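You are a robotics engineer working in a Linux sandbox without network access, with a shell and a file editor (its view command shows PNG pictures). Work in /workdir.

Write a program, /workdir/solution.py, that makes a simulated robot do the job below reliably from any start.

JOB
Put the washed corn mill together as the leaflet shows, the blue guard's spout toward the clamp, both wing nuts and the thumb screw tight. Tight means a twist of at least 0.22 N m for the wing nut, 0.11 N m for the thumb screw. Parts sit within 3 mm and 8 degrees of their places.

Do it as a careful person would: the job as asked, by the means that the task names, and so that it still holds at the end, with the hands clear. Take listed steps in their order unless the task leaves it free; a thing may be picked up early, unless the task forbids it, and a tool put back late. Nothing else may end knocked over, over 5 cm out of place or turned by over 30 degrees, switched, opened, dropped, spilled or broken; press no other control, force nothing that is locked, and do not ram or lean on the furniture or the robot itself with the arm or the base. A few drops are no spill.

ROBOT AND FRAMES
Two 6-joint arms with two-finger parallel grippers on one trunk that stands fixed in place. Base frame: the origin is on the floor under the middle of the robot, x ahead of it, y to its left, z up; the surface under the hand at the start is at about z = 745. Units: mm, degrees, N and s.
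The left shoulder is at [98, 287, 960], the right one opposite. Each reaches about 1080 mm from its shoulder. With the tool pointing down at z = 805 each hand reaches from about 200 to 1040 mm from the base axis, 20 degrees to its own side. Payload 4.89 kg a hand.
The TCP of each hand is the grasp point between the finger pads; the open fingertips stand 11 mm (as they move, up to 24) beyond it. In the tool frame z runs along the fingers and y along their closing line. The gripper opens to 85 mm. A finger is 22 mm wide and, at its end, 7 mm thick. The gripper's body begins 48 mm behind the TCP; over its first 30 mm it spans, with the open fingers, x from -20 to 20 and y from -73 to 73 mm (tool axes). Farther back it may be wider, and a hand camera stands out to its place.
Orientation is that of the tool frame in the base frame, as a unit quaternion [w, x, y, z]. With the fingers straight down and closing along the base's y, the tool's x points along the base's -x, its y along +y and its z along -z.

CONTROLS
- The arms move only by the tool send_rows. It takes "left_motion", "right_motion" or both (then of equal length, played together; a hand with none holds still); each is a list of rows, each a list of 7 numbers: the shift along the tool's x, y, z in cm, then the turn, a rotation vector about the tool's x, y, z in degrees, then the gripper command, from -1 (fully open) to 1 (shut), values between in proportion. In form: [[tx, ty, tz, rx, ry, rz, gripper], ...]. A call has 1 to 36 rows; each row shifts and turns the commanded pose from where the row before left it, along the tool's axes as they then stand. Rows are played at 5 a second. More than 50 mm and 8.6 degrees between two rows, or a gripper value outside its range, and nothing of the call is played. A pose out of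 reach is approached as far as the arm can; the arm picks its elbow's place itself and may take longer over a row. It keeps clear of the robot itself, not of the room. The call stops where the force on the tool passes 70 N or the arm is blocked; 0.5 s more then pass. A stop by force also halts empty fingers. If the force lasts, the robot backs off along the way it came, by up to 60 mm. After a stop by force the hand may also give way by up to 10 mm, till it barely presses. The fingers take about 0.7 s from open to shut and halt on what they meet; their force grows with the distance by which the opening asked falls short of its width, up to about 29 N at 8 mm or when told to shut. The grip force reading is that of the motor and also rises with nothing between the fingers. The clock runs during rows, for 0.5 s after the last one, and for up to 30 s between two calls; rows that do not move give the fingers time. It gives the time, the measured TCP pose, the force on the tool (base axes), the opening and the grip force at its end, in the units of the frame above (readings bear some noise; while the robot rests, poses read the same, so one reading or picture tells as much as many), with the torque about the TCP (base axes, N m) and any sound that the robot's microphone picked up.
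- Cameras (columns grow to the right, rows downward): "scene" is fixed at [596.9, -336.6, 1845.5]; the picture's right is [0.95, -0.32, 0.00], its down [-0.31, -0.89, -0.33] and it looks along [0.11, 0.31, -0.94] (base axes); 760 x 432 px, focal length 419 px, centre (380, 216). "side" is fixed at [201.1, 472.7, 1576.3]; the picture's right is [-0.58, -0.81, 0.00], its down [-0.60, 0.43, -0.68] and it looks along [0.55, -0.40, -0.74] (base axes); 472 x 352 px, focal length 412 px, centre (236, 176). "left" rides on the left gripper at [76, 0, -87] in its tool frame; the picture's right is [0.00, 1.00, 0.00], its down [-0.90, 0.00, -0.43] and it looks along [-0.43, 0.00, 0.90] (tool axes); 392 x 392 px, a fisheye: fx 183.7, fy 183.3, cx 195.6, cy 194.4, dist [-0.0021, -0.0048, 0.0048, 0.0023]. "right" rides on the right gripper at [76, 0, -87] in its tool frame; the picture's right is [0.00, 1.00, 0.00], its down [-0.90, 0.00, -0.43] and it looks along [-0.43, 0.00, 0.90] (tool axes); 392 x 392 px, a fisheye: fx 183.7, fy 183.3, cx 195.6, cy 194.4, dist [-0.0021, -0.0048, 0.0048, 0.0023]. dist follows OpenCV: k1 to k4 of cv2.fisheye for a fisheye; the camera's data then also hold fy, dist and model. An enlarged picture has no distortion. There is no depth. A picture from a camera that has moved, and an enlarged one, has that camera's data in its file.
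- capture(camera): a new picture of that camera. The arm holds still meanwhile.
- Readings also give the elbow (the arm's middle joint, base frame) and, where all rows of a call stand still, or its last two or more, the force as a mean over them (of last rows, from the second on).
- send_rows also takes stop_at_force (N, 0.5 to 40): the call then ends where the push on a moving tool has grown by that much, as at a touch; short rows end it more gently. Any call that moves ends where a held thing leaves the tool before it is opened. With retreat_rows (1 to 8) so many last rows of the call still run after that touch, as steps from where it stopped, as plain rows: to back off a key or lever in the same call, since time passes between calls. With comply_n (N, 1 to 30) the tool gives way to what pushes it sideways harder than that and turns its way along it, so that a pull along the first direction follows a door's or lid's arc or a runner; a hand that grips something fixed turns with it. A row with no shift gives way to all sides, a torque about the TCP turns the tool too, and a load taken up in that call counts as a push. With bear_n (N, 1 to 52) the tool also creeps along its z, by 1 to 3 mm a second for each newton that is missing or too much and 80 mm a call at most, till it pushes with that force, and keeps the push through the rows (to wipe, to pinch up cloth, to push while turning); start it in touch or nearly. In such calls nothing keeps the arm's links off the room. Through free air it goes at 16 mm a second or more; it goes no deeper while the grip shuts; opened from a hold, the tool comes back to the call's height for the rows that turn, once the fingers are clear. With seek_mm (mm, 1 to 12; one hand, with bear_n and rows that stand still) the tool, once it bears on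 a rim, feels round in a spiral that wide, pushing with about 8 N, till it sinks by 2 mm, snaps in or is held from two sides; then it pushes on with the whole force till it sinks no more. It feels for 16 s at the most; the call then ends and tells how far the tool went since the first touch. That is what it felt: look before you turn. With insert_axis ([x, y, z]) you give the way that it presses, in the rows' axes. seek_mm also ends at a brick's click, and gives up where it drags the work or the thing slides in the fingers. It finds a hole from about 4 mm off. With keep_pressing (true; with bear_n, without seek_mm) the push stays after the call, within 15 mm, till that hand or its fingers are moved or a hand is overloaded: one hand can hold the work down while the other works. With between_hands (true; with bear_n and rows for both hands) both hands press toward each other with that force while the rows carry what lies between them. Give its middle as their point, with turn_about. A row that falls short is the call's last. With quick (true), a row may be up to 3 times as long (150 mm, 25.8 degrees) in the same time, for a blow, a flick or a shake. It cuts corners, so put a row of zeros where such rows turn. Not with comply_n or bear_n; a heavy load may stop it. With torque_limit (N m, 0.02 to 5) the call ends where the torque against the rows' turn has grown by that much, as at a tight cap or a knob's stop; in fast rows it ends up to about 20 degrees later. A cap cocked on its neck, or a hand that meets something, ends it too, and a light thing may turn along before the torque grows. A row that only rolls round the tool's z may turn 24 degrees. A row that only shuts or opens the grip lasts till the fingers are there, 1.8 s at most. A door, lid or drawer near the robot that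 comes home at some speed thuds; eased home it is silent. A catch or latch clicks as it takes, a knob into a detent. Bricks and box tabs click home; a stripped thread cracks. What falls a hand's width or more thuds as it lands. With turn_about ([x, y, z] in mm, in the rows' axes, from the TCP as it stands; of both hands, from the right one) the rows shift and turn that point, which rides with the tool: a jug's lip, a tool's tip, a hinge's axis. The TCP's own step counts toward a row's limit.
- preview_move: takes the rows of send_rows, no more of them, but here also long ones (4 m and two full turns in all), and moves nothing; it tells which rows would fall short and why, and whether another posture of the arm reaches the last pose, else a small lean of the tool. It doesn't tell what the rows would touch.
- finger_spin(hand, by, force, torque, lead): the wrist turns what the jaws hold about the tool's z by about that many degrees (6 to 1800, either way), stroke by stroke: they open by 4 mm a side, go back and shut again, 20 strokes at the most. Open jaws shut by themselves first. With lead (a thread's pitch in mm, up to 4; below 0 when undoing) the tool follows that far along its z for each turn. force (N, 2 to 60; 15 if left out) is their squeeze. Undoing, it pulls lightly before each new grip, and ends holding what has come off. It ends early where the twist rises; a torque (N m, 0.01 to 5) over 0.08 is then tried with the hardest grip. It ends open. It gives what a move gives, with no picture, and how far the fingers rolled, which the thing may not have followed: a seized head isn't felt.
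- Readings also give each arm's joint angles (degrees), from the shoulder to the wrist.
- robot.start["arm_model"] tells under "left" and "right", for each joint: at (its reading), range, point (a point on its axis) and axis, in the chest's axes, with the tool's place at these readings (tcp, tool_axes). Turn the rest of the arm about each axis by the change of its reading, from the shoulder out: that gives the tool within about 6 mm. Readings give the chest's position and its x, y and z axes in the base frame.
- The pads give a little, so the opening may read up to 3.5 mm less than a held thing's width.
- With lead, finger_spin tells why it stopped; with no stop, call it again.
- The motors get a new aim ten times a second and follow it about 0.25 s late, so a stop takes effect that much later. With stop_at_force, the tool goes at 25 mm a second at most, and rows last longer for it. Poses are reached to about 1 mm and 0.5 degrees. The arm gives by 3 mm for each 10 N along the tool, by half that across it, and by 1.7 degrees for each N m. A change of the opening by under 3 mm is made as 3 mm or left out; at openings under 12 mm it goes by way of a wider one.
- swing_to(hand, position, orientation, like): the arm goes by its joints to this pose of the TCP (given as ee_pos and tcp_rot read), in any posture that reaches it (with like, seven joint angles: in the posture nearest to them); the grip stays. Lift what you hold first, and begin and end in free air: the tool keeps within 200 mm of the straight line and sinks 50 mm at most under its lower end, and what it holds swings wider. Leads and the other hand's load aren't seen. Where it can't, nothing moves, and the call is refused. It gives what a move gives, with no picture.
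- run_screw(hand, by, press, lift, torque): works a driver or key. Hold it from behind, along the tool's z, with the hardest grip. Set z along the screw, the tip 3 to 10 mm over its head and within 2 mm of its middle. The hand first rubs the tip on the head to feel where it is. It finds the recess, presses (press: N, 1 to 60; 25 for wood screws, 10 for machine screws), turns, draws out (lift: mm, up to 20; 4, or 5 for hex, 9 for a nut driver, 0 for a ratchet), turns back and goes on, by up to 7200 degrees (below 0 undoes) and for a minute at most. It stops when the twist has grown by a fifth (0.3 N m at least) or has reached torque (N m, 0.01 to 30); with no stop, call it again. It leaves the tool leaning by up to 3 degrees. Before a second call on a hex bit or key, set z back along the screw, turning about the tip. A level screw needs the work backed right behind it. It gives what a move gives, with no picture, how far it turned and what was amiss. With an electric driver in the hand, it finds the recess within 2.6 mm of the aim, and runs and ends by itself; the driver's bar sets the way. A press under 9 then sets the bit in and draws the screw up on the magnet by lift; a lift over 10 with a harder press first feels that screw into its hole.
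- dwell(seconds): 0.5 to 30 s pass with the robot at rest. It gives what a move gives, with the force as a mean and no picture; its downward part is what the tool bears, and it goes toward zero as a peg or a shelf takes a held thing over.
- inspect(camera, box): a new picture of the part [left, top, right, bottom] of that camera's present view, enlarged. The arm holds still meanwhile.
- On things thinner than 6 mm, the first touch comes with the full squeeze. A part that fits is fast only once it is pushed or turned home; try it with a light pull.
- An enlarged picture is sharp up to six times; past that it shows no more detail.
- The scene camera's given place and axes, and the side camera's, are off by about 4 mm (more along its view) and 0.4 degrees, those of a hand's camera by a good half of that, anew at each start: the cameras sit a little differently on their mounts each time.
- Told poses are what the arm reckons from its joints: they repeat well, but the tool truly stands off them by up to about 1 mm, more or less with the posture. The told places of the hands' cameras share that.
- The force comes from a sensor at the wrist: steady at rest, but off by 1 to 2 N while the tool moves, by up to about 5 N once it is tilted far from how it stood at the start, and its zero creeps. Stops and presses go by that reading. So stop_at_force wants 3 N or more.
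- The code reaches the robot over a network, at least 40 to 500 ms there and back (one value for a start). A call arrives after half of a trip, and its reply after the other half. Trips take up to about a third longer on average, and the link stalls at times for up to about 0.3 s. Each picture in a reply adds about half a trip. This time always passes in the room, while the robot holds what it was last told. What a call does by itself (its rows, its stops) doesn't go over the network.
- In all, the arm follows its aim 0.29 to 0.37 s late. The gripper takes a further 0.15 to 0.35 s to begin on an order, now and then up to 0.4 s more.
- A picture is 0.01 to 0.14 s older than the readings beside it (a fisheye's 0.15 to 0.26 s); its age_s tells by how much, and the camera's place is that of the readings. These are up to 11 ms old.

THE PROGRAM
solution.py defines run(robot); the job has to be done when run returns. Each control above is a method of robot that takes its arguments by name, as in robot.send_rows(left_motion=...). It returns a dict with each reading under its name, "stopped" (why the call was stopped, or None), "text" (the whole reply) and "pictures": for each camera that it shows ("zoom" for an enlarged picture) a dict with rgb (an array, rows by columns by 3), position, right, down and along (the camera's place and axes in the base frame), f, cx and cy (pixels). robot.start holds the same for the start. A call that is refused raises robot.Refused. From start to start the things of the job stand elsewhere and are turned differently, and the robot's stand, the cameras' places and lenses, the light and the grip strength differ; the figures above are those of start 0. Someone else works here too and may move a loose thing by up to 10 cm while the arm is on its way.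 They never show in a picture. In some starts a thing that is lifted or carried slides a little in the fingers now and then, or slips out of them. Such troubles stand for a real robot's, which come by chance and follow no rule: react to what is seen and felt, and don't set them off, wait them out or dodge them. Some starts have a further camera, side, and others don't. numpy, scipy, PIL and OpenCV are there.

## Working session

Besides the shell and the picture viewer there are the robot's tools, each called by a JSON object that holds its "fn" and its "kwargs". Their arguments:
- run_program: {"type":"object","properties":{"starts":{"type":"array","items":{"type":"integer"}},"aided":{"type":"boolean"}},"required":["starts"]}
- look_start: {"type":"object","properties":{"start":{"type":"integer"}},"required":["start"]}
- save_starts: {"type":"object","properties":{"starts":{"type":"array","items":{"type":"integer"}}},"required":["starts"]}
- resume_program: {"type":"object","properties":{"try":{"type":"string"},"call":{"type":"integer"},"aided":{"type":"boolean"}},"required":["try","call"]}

Start 0 reads:
time: 0.0
left_ee_pos: [648.4, 447.3, 1046.6]
left_tcp_rot: [-0.001, 0.002, 1.0, 0.0]
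left_ft_force: [0.0, 0.0, 0.0]
left_wrist_torque: [0.0, 0.0, 0.0]
left_opening: 85.2
left_gripper_force: 0.0
left_joint angles: [-15.8, 12.5, 0.0, 90.3, 102.7, 90.1, -16.0]
left_elbow: [149.9, 438.0, 1375.0]
right_ee_pos: [635.4, -206.7, 1097.4]
right_tcp_rot: [0.0, 0.0, 1.0, 0.0]
right_ft_force: [0.0, 0.0, 0.0]
right_wrist_torque: [0.0, 0.0, 0.0]
right_opening: 85.2
right_gripper_force: 0.0
right_joint angles: [7.7, 14.7, 0.0, 79.9, 94.6, 90.0, 7.7]
right_elbow: [166.0, -398.9, 1371.0]
chest position: [-0.0, 0.0, 960.1]
chest axes: [[1.0, 0.0, 0.0], [0.0, 1.0, 0.0], [0.0, 0.0, 1.0]]
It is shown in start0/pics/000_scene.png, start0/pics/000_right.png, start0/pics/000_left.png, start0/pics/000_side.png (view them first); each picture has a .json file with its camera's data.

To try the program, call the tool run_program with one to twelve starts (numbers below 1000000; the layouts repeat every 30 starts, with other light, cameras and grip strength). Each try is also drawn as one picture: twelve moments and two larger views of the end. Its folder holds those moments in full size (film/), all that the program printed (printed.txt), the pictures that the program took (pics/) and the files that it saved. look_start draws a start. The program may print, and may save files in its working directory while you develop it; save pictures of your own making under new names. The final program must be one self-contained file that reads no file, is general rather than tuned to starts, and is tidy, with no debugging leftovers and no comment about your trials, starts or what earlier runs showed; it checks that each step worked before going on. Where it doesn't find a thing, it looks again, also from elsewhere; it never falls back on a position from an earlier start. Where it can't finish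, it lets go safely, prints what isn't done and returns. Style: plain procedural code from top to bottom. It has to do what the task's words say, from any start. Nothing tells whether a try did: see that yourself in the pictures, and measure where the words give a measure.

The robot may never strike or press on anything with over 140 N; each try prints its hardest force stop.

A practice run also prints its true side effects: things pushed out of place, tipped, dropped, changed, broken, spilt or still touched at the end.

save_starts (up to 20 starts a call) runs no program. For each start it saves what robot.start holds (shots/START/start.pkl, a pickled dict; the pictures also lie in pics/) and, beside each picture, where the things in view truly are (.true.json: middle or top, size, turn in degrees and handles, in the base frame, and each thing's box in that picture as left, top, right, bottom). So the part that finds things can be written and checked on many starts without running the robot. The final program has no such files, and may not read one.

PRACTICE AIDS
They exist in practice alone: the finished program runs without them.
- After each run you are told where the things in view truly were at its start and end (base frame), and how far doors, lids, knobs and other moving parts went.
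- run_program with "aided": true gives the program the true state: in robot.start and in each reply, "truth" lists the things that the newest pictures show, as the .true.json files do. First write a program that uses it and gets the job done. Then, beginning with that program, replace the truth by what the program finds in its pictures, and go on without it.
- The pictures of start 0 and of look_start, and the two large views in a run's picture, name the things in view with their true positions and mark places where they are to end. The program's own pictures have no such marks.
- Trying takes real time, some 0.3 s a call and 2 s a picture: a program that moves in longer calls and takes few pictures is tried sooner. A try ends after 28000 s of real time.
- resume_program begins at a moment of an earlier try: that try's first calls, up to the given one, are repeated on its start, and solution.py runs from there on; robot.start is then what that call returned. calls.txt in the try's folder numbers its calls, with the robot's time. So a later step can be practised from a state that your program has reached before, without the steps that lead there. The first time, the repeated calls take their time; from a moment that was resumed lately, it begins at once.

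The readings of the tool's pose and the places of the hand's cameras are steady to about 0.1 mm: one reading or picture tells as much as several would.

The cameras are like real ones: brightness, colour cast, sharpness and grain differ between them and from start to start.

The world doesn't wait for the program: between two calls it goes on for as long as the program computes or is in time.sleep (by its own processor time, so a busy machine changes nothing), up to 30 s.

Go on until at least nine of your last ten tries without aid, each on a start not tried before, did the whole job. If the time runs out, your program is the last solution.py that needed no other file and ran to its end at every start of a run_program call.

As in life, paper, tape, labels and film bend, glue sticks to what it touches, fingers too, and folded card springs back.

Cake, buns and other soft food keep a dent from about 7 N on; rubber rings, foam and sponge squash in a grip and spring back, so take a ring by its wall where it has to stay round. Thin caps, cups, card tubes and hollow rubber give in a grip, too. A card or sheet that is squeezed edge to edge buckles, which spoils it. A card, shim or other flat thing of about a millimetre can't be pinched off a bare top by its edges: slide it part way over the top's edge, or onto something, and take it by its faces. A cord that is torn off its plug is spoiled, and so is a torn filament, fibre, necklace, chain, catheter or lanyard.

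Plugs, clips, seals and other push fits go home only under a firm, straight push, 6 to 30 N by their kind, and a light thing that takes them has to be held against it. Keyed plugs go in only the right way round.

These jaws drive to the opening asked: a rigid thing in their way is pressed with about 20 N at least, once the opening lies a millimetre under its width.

```bash
cd /workdir; ls -laR . | head -60; cat start0/pics/*.json; nproc; free -g; python3 -c "import cv2, scipy, numpy; print(cv2.__version__, scipy.__version__, numpy.__version__)"
```

```text
.:
total 16
drwxr-xr-x  4 agent agent 4096 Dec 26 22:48 .
drwxr-xr-x 22 root  root  4096 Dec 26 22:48 ..
drwxr-xr-x  2 agent agent 4096 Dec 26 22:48 pics
drwxr-xr-x  3 agent agent 4096 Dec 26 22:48 start0

./pics:
total 8
drwxr-xr-x 2 agent agent 4096 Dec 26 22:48 .
drwxr-xr-x 4 agent agent 4096 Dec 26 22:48 ..

./start0:
total 12
drwxr-xr-x 3 agent agent 4096 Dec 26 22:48 .
drwxr-xr-x 4 agent agent 4096 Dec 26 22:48 ..
drwxr-xr-x 2 agent agent 4096 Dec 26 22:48 pics

./start0/pics:
total 1440
drwxr-xr-x 2 agent agent   4096 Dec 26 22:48 .
drwxr-xr-x 3 agent agent   4096 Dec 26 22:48 ..
-rw-r--r-- 1 agent agent    272 Jan  1  1970 000_left.json
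-rw-r--r-- 1 agent agent 250896 Jan  1  1970 000_left.png
-rw-r--r-- 1 agent agent    273 Jan  1  1970 000_right.json
-rw-r--r-- 1 agent agent 263388 Jan  1  1970 000_right.png
-rw-r--r-- 1 agent agent    196 Jan  1  1970 000_scene.json
-rw-r--r-- 1 agent agent 612304 Jan  1  1970 000_scene.png
-rw-r--r-- 1 agent agent    195 Jan  1  1970 000_side.json
-rw-r--r-- 1 agent agent 311875 Jan  1  1970 000_side.png
{"position": [573.3, 446.9, 1133.6], "right": [0.0033, 1.0, -0.0001], "down": [0.9031, -0.0029, 0.4294], "along": [0.4294, -0.0016, -0.9031], "f": 183.7, "cx": 195.6, "cy": 194.4, "fy": 183.3, "dist": [-0.0021, -0.0048, 0.0048, 0.0023], "model": "fisheye", "age_s": 0.219}{"position": [558.6, -206.4, 1184.5], "right": [-0.0004, 1.0, -0.0009], "down": [0.9023, 0.0008, 0.4312], "along": [0.4312, -0.0005, -0.9023], "f": 183.7, "cx": 195.6, "cy": 194.4, "fy": 183.3, "dist": [-0.0021, -0.0048, 0.0048, 0.0023], "model": "fisheye", "age_s": 0.197}{"position": [596.9, -336.6, 1845.5], "right": [0.9459, -0.3244, 0.0], "down": [-0.3065, -0.8939, -0.3271], "along": [0.1061, 0.3094, -0.945], "f": 419.0, "cx": 380.0, "cy": 216.0, "age_s": 0.091}{"position": [201.1, 472.7, 1576.3], "right": [-0.5848, -0.8112, 0.0], "down": [-0.5978, 0.431, -0.6759], "along": [0.5483, -0.3953, -0.737], "f": 412.0, "cx": 236.0, "cy": 176.0, "age_s": 0.095}2
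               total        used        free      shared  buff/cache   available
Mem:               3           0           3           0           0           3
Swap:              0           0           0
4.12.0 1.16.1 2.3.5
```

View /workdir/start0/pics/000_scene.png

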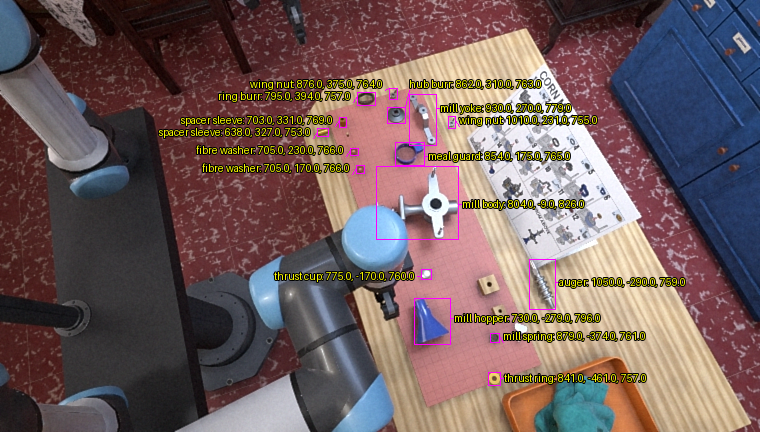

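View /workdir/start0/pics/000_right.png

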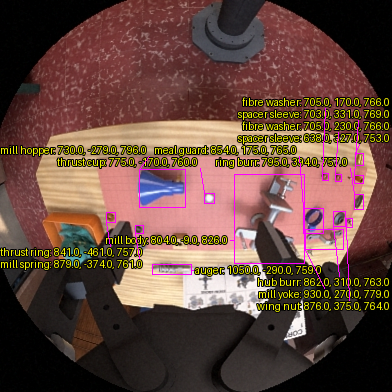

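View /workdir/start0/pics/000_left.png

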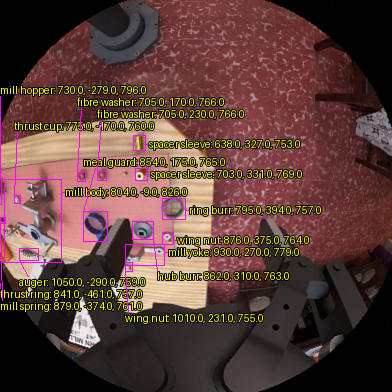

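View /workdir/start0/pics/000_side.png

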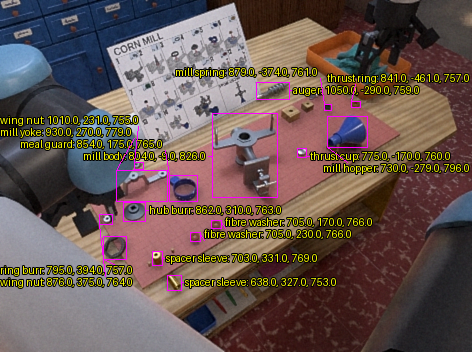

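{"fn": "save_starts", "kwargs": {"starts": [0,1,2,3,4,5,6,7,8,9,10,11,12,13,14,15,16,17,18,19]}}

```text
shots/0: start.pkl, pics/000_scene.true.json, pics/000_right.true.json, pics/000_left.true.json, pics/000_side.true.json
shots/1: start.pkl, pics/000_scene.true.json, pics/000_right.true.json, pics/000_left.true.json, pics/000_side.true.json
shots/2: start.pkl, pics/000_scene.true.json, pics/000_right.true.json, pics/000_left.true.json, pics/000_side.true.json
shots/3: start.pkl, pics/000_scene.true.json, pics/000_right.true.json, pics/000_left.true.json, pics/000_side.true.json
shots/4: start.pkl, pics/000_scene.true.json, pics/000_right.true.json, pics/000_left.true.json, pics/000_side.true.json
shots/5: start.pkl, pics/000_scene.true.json, pics/000_right.true.json, pics/000_left.true.json, pics/000_side.true.json
shots/6: start.pkl, pics/000_scene.true.json, pics/000_right.true.json, pics/000_left.true.json, pics/000_side.true.json
shots/7: start.pkl, pics/000_scene.true.json, pics/000_right.true.json, pics/000_left.true.json, pics/000_side.true.json
shots/8: start.pkl, pics/000_scene.true.json, pics/000_right.true.json, pics/000_left.true.json, pics/000_side.true.json
shots/9: start.pkl, pics/000_scene.true.json, pics/000_right.true.json, pics/000_left.true.json, pics/000_side.true.json
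shots/10: start.pkl, pics/000_scene.true.json, pics/000_right.true.json, pics/000_left.true.json, pics/000_side.true.json
shots/11: start.pkl, pics/000_scene.true.json, pics/000_right.true.json, pics/000_left.true.json, pics/000_side.true.json
shots/12: start.pkl, pics/000_scene.true.json, pics/000_right.true.json, pics/000_left.true.json, pics/000_side.true.json
shots/13: start.pkl, pics/000_scene.true.json, pics/000_right.true.json, pics/000_left.true.json, pics/000_side.true.json
shots/14: start.pkl, pics/000_scene.true.json, pics/000_right.true.json, pics/000_left.true.json, pics/000_side.true.json
shots/15: start.pkl, pics/000_scene.true.json, pics/000_right.true.json, pics/000_left.true.json, pics/000_side.true.json
shots/16: start.pkl, pics/000_scene.true.json, pics/000_right.true.json, pics/000_left.true.json, pics/000_side.true.json
shots/17: start.pkl, pics/000_scene.true.json, pics/000_right.true.json, pics/000_left.true.json, pics/000_side.true.json
shots/18: start.pkl, pics/000_scene.true.json, pics/000_right.true.json, pics/000_left.true.json, pics/000_side.true.json
shots/19: start.pkl, pics/000_scene.true.json, pics/000_right.true.json, pics/000_left.true.json, pics/000_side.true.json
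```

```bash
cd /workdir; cat > solution.py <<'EOF'
import numpy as np
from PIL import Image
def run(robot):
    print({k:v for k,v in robot.start.items() if k not in ('pictures',)})
    print(dir(robot))
    r=robot.inspect(camera='side', box=[100,25,270,140])
    print(r['text'])
    print({k:v for k,v in r['pictures']['zoom'].items() if k!='rgb'}, r['pictures']['zoom']['rgb'].shape)
    r=robot.inspect(camera='side', box=[105,40,190,110])
    r=robot.inspect(camera='side', box=[180,30,265,100])
    r=robot.inspect(camera='side', box=[200,105,290,200])
    r=robot.inspect(camera='scene', box=[460,60,650,265])
    r=robot.inspect(camera='scene', box=[300,80,470,180])
    r=robot.inspect(camera='scene', box=[370,160,470,245])
    r=robot.inspect(camera='scene', box=[400,250,570,400])
EOF
```

```text
(no output)
```

{"fn": "run_program", "kwargs": {"starts": [0], "aided": true}}

```text
start 0: the program ran to its end; ended at 1 s after 8 calls; force stops 0; side effects: none; picture: runs/002_start0/film.png
truly, at the start (base frame, mm): mill body middle [804.0, -9.0, 826.0], turned -15.0 degrees; auger middle [1050.0, -290.0, 759.0], turned 179.0 degrees; ring burr middle [795.0, 394.0, 757.0], turned 165.0 degrees; hub burr middle [862.0, 310.0, 763.0], turned 92.0 degrees; meal guard middle [854.0, 175.0, 765.0], turned -171.0 degrees; thrust ring middle [841.0, -461.0, 757.0], turned -143.0 degrees; mill spring middle [879.0, -374.0, 761.0], turned 174.0 degrees; thrust cup middle [775.0, -170.0, 760.0], turned -173.0 degrees; mill yoke middle [930.0, 270.0, 779.0], turned 0.0 degrees; spacer sleeve middle [638.0, 327.0, 753.0], turned 91.0 degrees; fibre washer middle [705.0, 230.0, 766.0], turned -90.0 degrees; spacer sleeve middle [703.0, 331.0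, 769.0], turned -115.0 degrees; fibre washer middle [705.0, 170.0, 766.0], turned -90.0 degrees; mill hopper middle [730.0, -279.0, 796.0], turned 90.0 degrees; wing nut middle [876.0, 375.0, 764.0], turned -144.0 degrees; wing nut middle [1010.0, 231.0, 755.0], turned 42.0 degrees
truly, at the end (base frame, mm): mill body middle [804.0, -9.0, 826.0], turned -15.0 degrees; auger middle [1050.0, -290.0, 759.0], turned 179.0 degrees; ring burr middle [795.0, 394.0, 757.0], turned 165.0 degrees; hub burr middle [862.0, 310.0, 763.0], turned 92.0 degrees; meal guard middle [854.0, 175.0, 765.0], turned -171.0 degrees; thrust ring middle [841.0, -461.0, 757.0], turned -143.0 degrees; mill spring middle [879.0, -374.0, 761.0], turned 174.0 degrees; thrust cup middle [775.0, -170.0, 760.0], turned -173.0 degrees; mill yoke middle [930.0, 270.0, 779.0], turned 0.0 degrees; spacer sleeve middle [638.0, 327.0, 753.0], turned 91.0 degrees; fibre washer middle [705.0, 230.0, 766.0], turned -90.0 degrees; spacer sleeve middle [703.0, 331.0, 769.0], turned -115.0 degrees; fibre washer middle [705.0, 170.0, 766.0], turned -90.0 degrees; mill hopper middle [730.0, -279.0, 796.0], turned 90.0 degrees; wing nut middle [876.0, 375.0, 764.0], turned -144.0 degrees; wing nut middle [1010.0, 231.0, 755.0], turned 42.0 degrees
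, 96.0], 'yaw': 90.0, 'tilt': 91, 'foot_top_z': [754.0, 839.0]}, {'name': 'wing nut', 'centre': [876.0, 375.0, 764.0], 'size': [39.0, 18.0, 21.0], 'yaw': -144.0, 'tilt': 0, 'foot_top_z': [754.0, 775.0]}, {'name': 'wing nut', 'centre': [1010.0, 231.0, 755.0], 'size': [39.0, 18.0, 21.0], 'yaw': 42.0, 'tilt': 0, 'foot_top_z': [745.0, 766.0]}], 'arm_model': {'left': {'at': [-15.78, 12.46, 0.0, 90.27, 102.66, 90.06, -16.0], 'range': [[-170.0, 170.0], [-95.0, 112.0], [0.0, 0.0], [2.0, 164.0], [-66.0, 273.0], [-170.0, 170.0], [-175.0, 175.0]], 'point': [[60.0, 420.0, 0.0], [97.5, 287.2, 0.0], [97.5, 287.2, 0.0], [150.1, 438.2, 415.0], [518.1, 542.2, 328.6], [552.6, 420.0, 328.6], [648.7, 447.2, 228.5]], 'axis': [[0.0, 0.0, -1.0], [-0.2719, 0.9623, 0.0], [0.0, 0.0, 0.0], [-0.2719, 0.9623, 0.0], [0.2719, -0.9623, 0.0], [0.9623, 0.2719, -0.0012], [0.0014, -0.0007, 1.0]], 'slides': [False, False, False, False, False, False, False], 'tcp': [648.5, 447.3, 86.5], 'tool_axes': [[-1.0, 0.0039, 0.0014], [0.0039, 1.0, 0.0007], [-0.0014, 0.0007, -1.0]]}, 'right': {'at': [7.72, 14.74, 0.0, 79.87, 94.61, 90.01, 7.72], 'range': [[-170.0, 170.0], [-95.0, 112.0], [0.0, 0.0], [2.0, 164.0], [-66.0, 273.0], [-170.0, 170.0], [-175.0, 175.0]], 'point': [[60.0, -420.0, 0.0], [41.5, -283.3, 0.0], [41.5, -283.3, 0.0], [166.2, -398.5, 411.0], [553.4, -346.0, 379.5], [536.3, -220.2, 379.5], [635.4, -206.7, 279.5]], 'axis': [[0.0, 0.0, 1.0], [-0.1344, 0.9909, 0.0], [0.0, 0.0, 0.0], [-0.1344, 0.9909, 0.0], [0.1344, -0.9909, 0.0], [-0.9909, -0.1344, 0.0], [0.0001, -0.0002, -1.0]], 'slides': [False, False, False, False, False, False, False], 'tcp': [635.4, -206.8, 137.5], 'tool_axes': [[-1.0, 0.0, -0.0001], [0.0, 1.0, -0.0002], [0.0001, -0.0002, -1.0]]}}}
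['Refused', '__class__', '__delattr__', '__dict__', '__dir__', '__doc__', '__eq__', '__firstlineno__', '__format__', '__ge__', '__getattr__', '__getattribute__', '__getstate__', '__gt__', '__hash__', '__init__', '__init_subclass__', '__le__', '__lt__', '__module__', '__ne__', '__new__', '__reduce__', '__reduce_ex__', '__repr__', '__setattr__', '__sizeof__', '__static_attributes__', '__str__', '__subclasshook__', '__weakref__', '_answer', '_n', 'start']
2.78 times; it has an f, cx and cy of its own
{'position': array([ 201.1,  472.7, 1576.3]), 'right': array([-0.5848, -0.8112,  0.    ]), 'down': array([-0.5978,  0.431 , -0.6759]), 'along': array([ 0.5483, -0.3953, -0.737 ]), 'f': 1143.8, 'cx': 377.6, 'cy': 435.6, 'age_s': 0.095} (352, 472, 3)
```

```bash
cd /workdir; ls -R runs/002_start0; cat runs/002_start0/calls.txt; head -c 6000 runs/002_start0/printed.txt; echo; cat shots/0/pics/000_scene.true.json; ls shots/*/pics | head -30
```

```text
runs/002_start0:
calls.txt
film
film.png
pics
printed.txt
solution.py

runs/002_start0/film:
00_0s.png
01_0s.png
02_0s.png
03_0s.png
04_0s.png
05_0s.png
06_1s.png
07_1s.png
08_1s.png
09_1s.png
10_1s.png
11_1s.png

runs/002_start0/pics:
000_left.json
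000_left.png
000_right.json
000_right.png
000_scene.json
000_scene.png
000_side.json
000_side.png
001_zoom.json
001_zoom.png
002_zoom.json
002_zoom.png
003_zoom.json
003_zoom.png
004_zoom.json
004_zoom.png
005_zoom.json
005_zoom.png
006_zoom.json
006_zoom.png
007_zoom.json
007_zoom.png
008_zoom.json
008_zoom.png
1 0.1 s inspect
2 0.3 s inspect
3 0.4 s inspect
4 0.6 s inspect
5 0.8 s inspect
6 0.9 s inspect
7 1.1 s inspect
8 1.3 s inspect
{'stopped': None, 'text': 'time: 0.0\nleft_ee_pos: [648.4, 447.3, 1046.6]\nleft_tcp_rot: [-0.001, 0.002, 1.0, 0.0]\nleft_ft_force: [0.0, 0.0, 0.0]\nleft_wrist_torque: [0.0, 0.0, 0.0]\nleft_opening: 85.2\nleft_gripper_force: 0.0\nleft_joint angles: [-15.8, 12.5, 0.0, 90.3, 102.7, 90.1, -16.0]\nleft_elbow: [149.9, 438.0, 1375.0]\nright_ee_pos: [635.4, -206.7, 1097.4]\nright_tcp_rot: [0.0, 0.0, 1.0, 0.0]\nright_ft_force: [0.0, 0.0, 0.0]\nright_wrist_torque: [0.0, 0.0, 0.0]\nright_opening: 85.2\nright_gripper_force: 0.0\nright_joint angles: [7.7, 14.7, 0.0, 79.9, 94.6, 90.0, 7.7]\nright_elbow: [166.0, -398.9, 1371.0]\nchest position: [-0.0, 0.0, 960.1]\nchest axes: [[1.0, 0.0, 0.0], [0.0, 1.0, 0.0], [0.0, 0.0, 1.0]]', 'time': 0.0, 'left_ee_pos': [648.4, 447.3, 1046.6], 'left_tcp_rot': [-0.001, 0.002, 1.0, 0.0], 'left_ft_force': [0.0, 0.0, 0.0], 'left_wrist_torque': [0.0, 0.0, 0.0], 'left_opening': 85.2, 'left_gripper_force': 0.0, 'left_joint angles': [-15.8, 12.5, 0.0, 90.3, 102.7, 90.1, -16.0], 'left_elbow': [149.9, 438.0, 1375.0], 'right_ee_pos': [635.4, -206.7, 1097.4], 'right_tcp_rot': [0.0, 0.0, 1.0, 0.0], 'right_ft_force': [0.0, 0.0, 0.0], 'right_wrist_torque': [0.0, 0.0, 0.0], 'right_opening': 85.2, 'right_gripper_force': 0.0, 'right_joint angles': [7.7, 14.7, 0.0, 79.9, 94.6, 90.0, 7.7], 'right_elbow': [166.0, -398.9, 1371.0], 'chest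 position': [-0.0, 0.0, 960.1], 'chest axes': [[1.0, 0.0, 0.0], [0.0, 1.0, 0.0], [0.0, 0.0, 1.0]], 'truth': [{'name': 'mill body', 'centre': [804.0, -9.0, 826.0], 'size': [212.0, 178.0, 144.0], 'yaw': -15.0, 'tilt': 0, 'foot_top_z': [754.0, 898.0]}, {'name': 'auger', 'centre': [1050.0, -290.0, 759.0], 'size': [30.0, 30.0, 134.0], 'yaw': 179.0, 'tilt': 90, 'foot_top_z': [738.0, 781.0]}, {'name': 'ring burr', 'centre': [795.0, 394.0, 757.0], 'size': [47.0, 54.0, 9.0], 'yaw': 165.0, 'tilt': 18, 'foot_top_z': [743.0, 772.0]}, {'name': 'hub burr', 'centre': [862.0, 310.0, 763.0], 'size': [54.0, 54.0, 19.0], 'yaw': 92.0, 'tilt': 0, 'foot_top_z': [754.0, 773.0]}, {'name': 'meal guard', 'centre': [854.0, 175.0, 765.0], 'size': [83.0, 62.0, 22.0], 'yaw': -171.0, 'tilt': 0, 'foot_top_z': [754.0, 776.0]}, {'name': 'thrust ring', 'centre': [841.0, -461.0, 757.0], 'size': [28.0, 28.0, 6.0], 'yaw': -143.0, 'tilt': 0, 'foot_top_z': [754.0, 760.0]}, {'name': 'mill spring', 'centre': [879.0, -374.0, 761.0], 'size': [22.0, 22.0, 14.0], 'yaw': 174.0, 'tilt': 0, 'foot_top_z': [754.0, 768.0]}, {'name': 'thrust cup', 'centre': [775.0, -170.0, 760.0], 'size': [25.0, 25.0, 13.0], 'yaw': -173.0, 'tilt': 0, 'foot_top_z': [754.0, 767.0]}, {'name': 'mill yoke', 'centre': [930.0, 270.0, 779.0], 'size': [25.0, 181.0, 51.0], 'yaw': 0.0, 'tilt': 0, 'foot_top_z': [754.0, 805.0]}, {'name': 'spacer sleeve', 'centre': [638.0, 327.0, 753.0], 'size': [18.0, 18.0, 30.0], 'yaw': 91.0, 'tilt': 90, 'foot_top_z': [742.0, 765.0]}, {'name': 'fibre washer', 'centre': [705.0, 230.0, 766.0], 'size': [22.0, 22.0, 4.0], 'yaw': -90.0, 'tilt': 0, 'foot_top_z': [764.0, 768.0]}, {'name': 'spacer sleeve', 'centre': [703.0, 331.0, 769.0], 'size': [18.0, 18.0, 30.0], 'yaw': -115.0, 'tilt': 0, 'foot_top_z': [754.0, 784.0]}, {'name':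 'fibre washer', 'centre': [705.0, 170.0, 766.0], 'size': [22.0, 22.0, 4.0], 'yaw': -90.0, 'tilt': 0, 'foot_top_z': [764.0, 768.0]}, {'name': 'mill hopper', 'centre': [730.0, -279.0, 796.0], 'size': [83.0, 83.0, 96.0], 'yaw': 90.0, 'tilt': 91, 'foot_top_z': [754.0, 839.0]}, {'name': 'wing nut', 'centre': [876.0, 375.0, 764.0], 'size': [39.0, 18.0, 21.0], 'yaw': -144.0, 'tilt': 0, 'foot_top_z': [754.0, 775.0]}, {'name': 'wing nut', 'centre': [1010.0, 231.0, 755.0], 'size': [39.0, 18.0, 21.0], 'yaw': 42.0, 'tilt': 0, 'foot_top_z': [745.0, 766.0]}], 'arm_model': {'left': {'at': [-15.78, 12.46, 0.0, 90.27, 102.66, 90.06, -16.0], 'range': [[-170.0, 170.0], [-95.0, 112.0], [0.0, 0.0], [2.0, 164.0], [-66.0, 273.0], [-170.0, 170.0], [-175.0, 175.0]], 'point': [[60.0, 420.0, 0.0], [97.5, 287.2, 0.0], [97.5, 287.2, 0.0], [150.1, 438.2, 415.0], [518.1, 542.2, 328.6], [552.6, 420.0, 328.6], [648.7, 447.2, 228.5]], 'axis': [[0.0, 0.0, -1.0], [-0.2719, 0.9623, 0.0], [0.0, 0.0, 0.0], [-0.2719, 0.9623, 0.0], [0.2719, -0.9623, 0.0], [0.9623, 0.2719, -0.0012], [0.0014, -0.0007, 1.0]], 'slides': [False, False, False, False, False, False, False], 'tcp': [648.5, 447.3, 86.5], 'tool_axes': [[-1.0, 0.0039, 0.0014], [0.0039, 1.0, 0.0007], [-0.0014, 0.0007, -1.0]]}, 'right': {'at': [7.72, 14.74, 0.0, 79.87, 94.61, 90.01, 7.72], 'range': [[-170.0, 170.0], [-95.0, 112.0], [0.0, 0.0], [2.0, 164.0], [-66.0, 273.0], [-170.0, 170.0], [-175.0, 175.0]], 'point': [[60.0, -420.0, 0.0], [41.5, -283.3, 0.0], [41.5, -283.3, 0.0], [166.2, -398.5, 411.0], [553.4, -346.0, 379.5], [536.3, -220.2, 379.5], [635.4, -206.7, 279.5]], 'axis': [[0.0, 0.0, 1.0], [-0.1344, 0.9909, 0.0], [0.0, 0.0, 0.0], [-0.1344, 0.9909, 0.0], [0.1344, -0.9909, 0.0], [-0.9909, -0.1344, 0.0], [0.0001, -0.0002, -1.0]], 'slides': [False, False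, False, False, False, False, False], 'tcp': [635.4, -206.8, 137.5], 'tool_axes': [[-1.0, 0.0, -0.0001], [0.0, 1.0, -0.0002], [0.0001, -0.0002, -1.0]]}}}
['Refused', '__class__', '__delattr__', '__dict__', '__dir__', '__doc__', '__eq__', '__firstlineno__', '__format__', '__ge__', '__getattr__', '__getattribute__', '__getstate__', '__gt__', '__hash__', '__init__', '__init_subclass__', '__le__', '__lt__', '__module__', '__ne__', '__new__', '__reduce__', '__reduce_ex__', '__repr__', '__setattr__', '__sizeof__', '__static_attributes__', '__str__', '__subclasshook__', '__weakref__', '_answer', '_n', 'start']
2.78 times; it has an f, cx and cy of its own
{'position': array([ 201.1,  472.7, 1576.3]), 'right': array([-0.5848, -0.8112,  0.    ]), 'down': array([-0.5978,  0.431 , -0.6759]), 'along': array([ 0.5483, -0.3953, -0.737 ]), 'f': 1143.8, 'cx': 377.6, 'cy': 435.6, 'age_s': 0.095} (352, 472, 3)

{"time_s": 0.0, "things": [{"name": "mill body", "centre": [804.0, -9.0, 826.0], "size": [212.0, 178.0, 144.0], "yaw": -15.0, "tilt": 0, "foot_top_z": [754.0, 898.0], "box": [376, 166, 458, 239]}, {"name": "auger", "centre": [1050.0, -290.0, 759.0], "size": [30.0, 30.0, 134.0], "yaw": 179.0, "tilt": 90, "foot_top_z": [738.0, 781.0], "box": [529, 259, 555, 309]}, {"name": "ring burr", "centre": [795.0, 394.0, 757.0], "size": [47.0, 54.0, 9.0], "yaw": 165.0, "tilt": 18, "foot_top_z": [743.0, 772.0], "box": [357, 92, 375, 105]}, {"name": "hub burr", "centre": [862.0, 310.0, 763.0], "size": [54.0, 54.0, 19.0], "yaw": 92.0, "tilt": 0, "foot_top_z": [754.0, 773.0], "box": [387, 107, 405, 123]}, {"name": "meal guard", "centre": [854.0, 175.0, 765.0], "size": [83.0, 62.0, 22.0], "yaw": -171.0, "tilt": 0, "foot_top_z": [754.0, 776.0], "box": [395, 142, 424, 165]}, {"name": "thrust ring", "centre":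 [841.0, -461.0, 757.0], "size": [28.0, 28.0, 6.0], "yaw": -143.0, "tilt": 0, "foot_top_z": [754.0, 760.0], "box": [488, 372, 500, 385]}, {"name": "mill spring", "centre": [879.0, -374.0, 761.0], "size": [22.0, 22.0, 14.0], "yaw": 174.0, "tilt": 0, "foot_top_z": [754.0, 768.0], "box": [490, 333, 499, 342]}, {"name": "thrust cup", "centre": [775.0, -170.0, 760.0], "size": [25.0, 25.0, 13.0], "yaw": -173.0, "tilt": 0, "foot_top_z": [754.0, 767.0], "box": [421, 269, 431, 279]}, {"name": "mill yoke", "centre": [930.0, 270.0, 779.0], "size": [25.0, 181.0, 51.0], "yaw": 0.0, "tilt": 0, "foot_top_z": [754.0, 805.0], "box": [409, 94, 436, 145]}, {"name": "spacer sleeve", "centre": [638.0, 327.0, 753.0], "size": [18.0, 18.0, 30.0], "yaw": 91.0, "tilt": 90, "foot_top_z": [742.0, 765.0], "box": [317, 128, 328, 136]}, {"name": "fibre washer", "centre": [705.0, 230.0, 766.0], "size": [22.0, 22.0, 4.0], "yaw": -90.0, "tilt": 0, "foot_top_z": [764.0, 768.0], "box": [350, 148, 358, 155]}, {"name": "spacer sleeve", "centre": [703.0, 331.0, 769.0], "size": [18.0, 18.0, 30.0], "yaw": -115.0, "tilt": 0, "foot_top_z": [754.0, 784.0], "box": [339, 117, 346, 127]}, {"name": "fibre washer", "centre": [705.0, 170.0, 766.0], "size": [22.0, 22.0, 4.0], "yaw": -90.0, "tilt": 0, "foot_top_z": [764.0, 768.0], "box": [356, 165, 364, 173]}, {"name": "mill hopper", "centre": [730.0, -279.0, 796.0], "size": [83.0, 83.0, 96.0], "yaw": 90.0, "tilt": 91, "foot_top_z": [754.0, 839.0], "box": [414, 298, 450, 344]}, {"name": "wing nut", "centre": [876.0, 375.0, 764.0], "size": [39.0, 18.0, 21.0], "yaw": -144.0, "tilt": 0, "foot_top_z": [754.0, 775.0], "box": [389, 88, 397, 99]}, {"name": "wing nut", "centre": [1010.0, 231.0, 755.0], "size": [39.0, 18.0, 21.0], "yaw": 42.0, "tilt": 0, "foot_top_z": [745.0, 766.0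], "box": [448, 116, 455, 128]}]}shots/0/pics:
000_left.json
000_left.png
000_left.true.json
000_right.json
000_right.png
000_right.true.json
000_scene.json
000_scene.png
000_scene.true.json
000_side.json
000_side.png
000_side.true.json

shots/1/pics:
000_left.json
000_left.png
000_left.true.json
000_right.json
000_right.png
000_right.true.json
000_scene.json
000_scene.png
000_scene.true.json
000_side.json
000_side.png
000_side.true.json

shots/10/pics:
000_left.json
```

View /workdir/runs/002_start0/film.png

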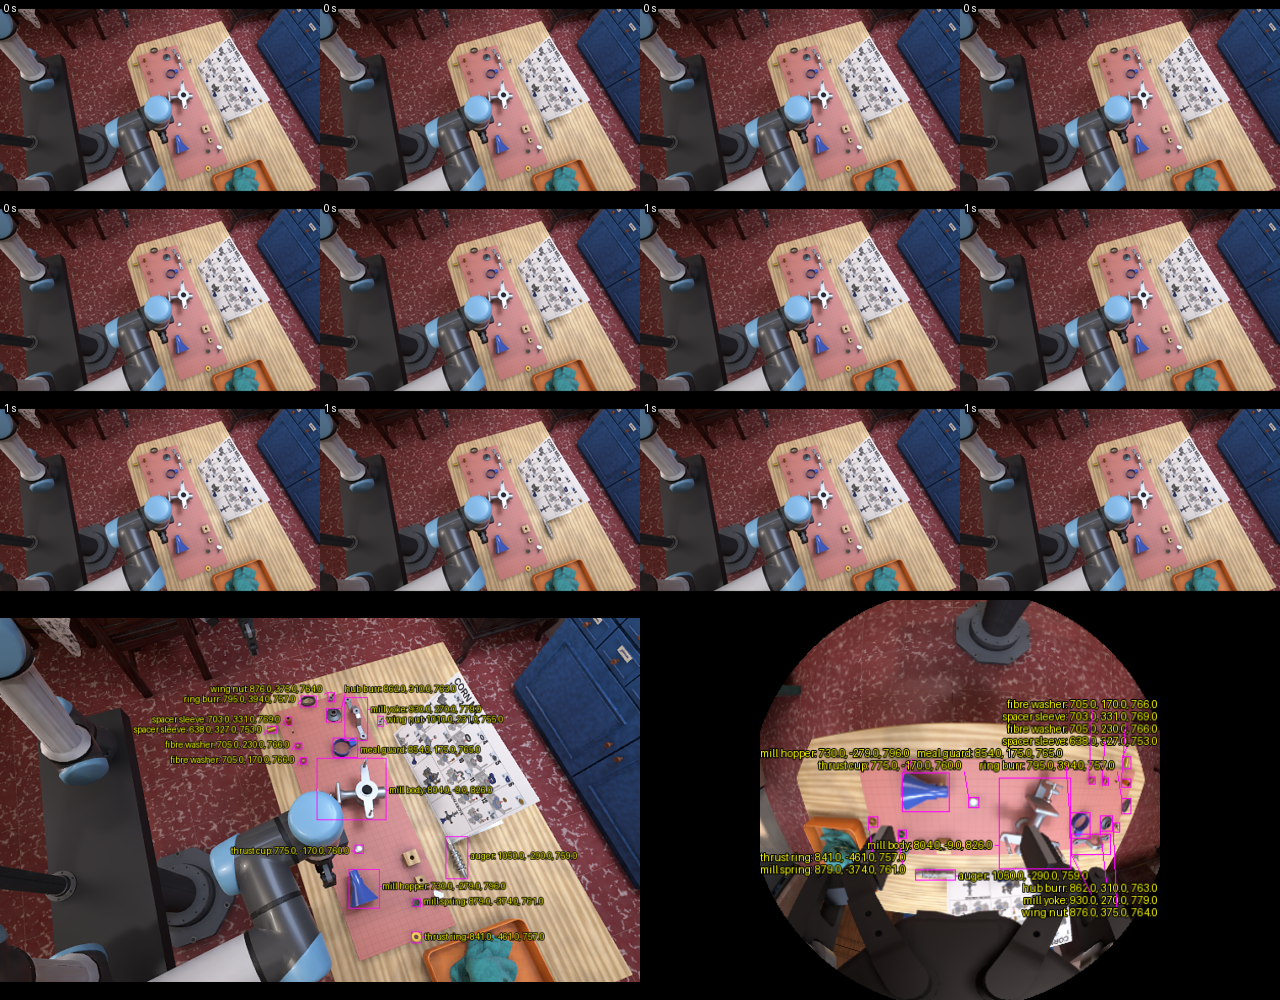

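```bash
cd /workdir; mkdir -p tmp tools; cat > tools/mont.py <<'EOF'
import sys
from PIL import Image, ImageDraw
def mont(files, out, cols=2, scale=1.0, label=True):
    ims=[Image.open(f).convert('RGB') for f in files]
    ims=[im.resize((int(im.width*scale),int(im.height*scale)),Image.LANCZOS) for im in ims]
    w=max(i.width for i in ims); h=max(i.height for i in ims)
    rows=(len(ims)+cols-1)//cols
    M=Image.new('RGB',(w*cols,h*rows))
    for k,im in enumerate(ims):
        if label:
            d=ImageDraw.Draw(im); t='/'.join(files[k].split('/')[-3:]).replace('pics/','').replace('.png',''); d.rectangle([0,0,6*len(t)+4,12],fill=(0,0,0)); d.text((2,0),t,fill=(255,255,0))
        M.paste(im,((k%cols)*w,(k//cols)*h))
    M.save(out)
if __name__=='__main__':
    mont(sys.argv[4:],sys.argv[1],int(sys.argv[2]),float(sys.argv[3]))
EOF
python3 tools/mont.py tmp/a.png 2 1.6 runs/002_start0/pics/00[1-4]_zoom.png; python3 tools/mont.py tmp/b.png 2 1.0 runs/002_start0/pics/00[5-8]_zoom.png
```

```text
(no output)
```

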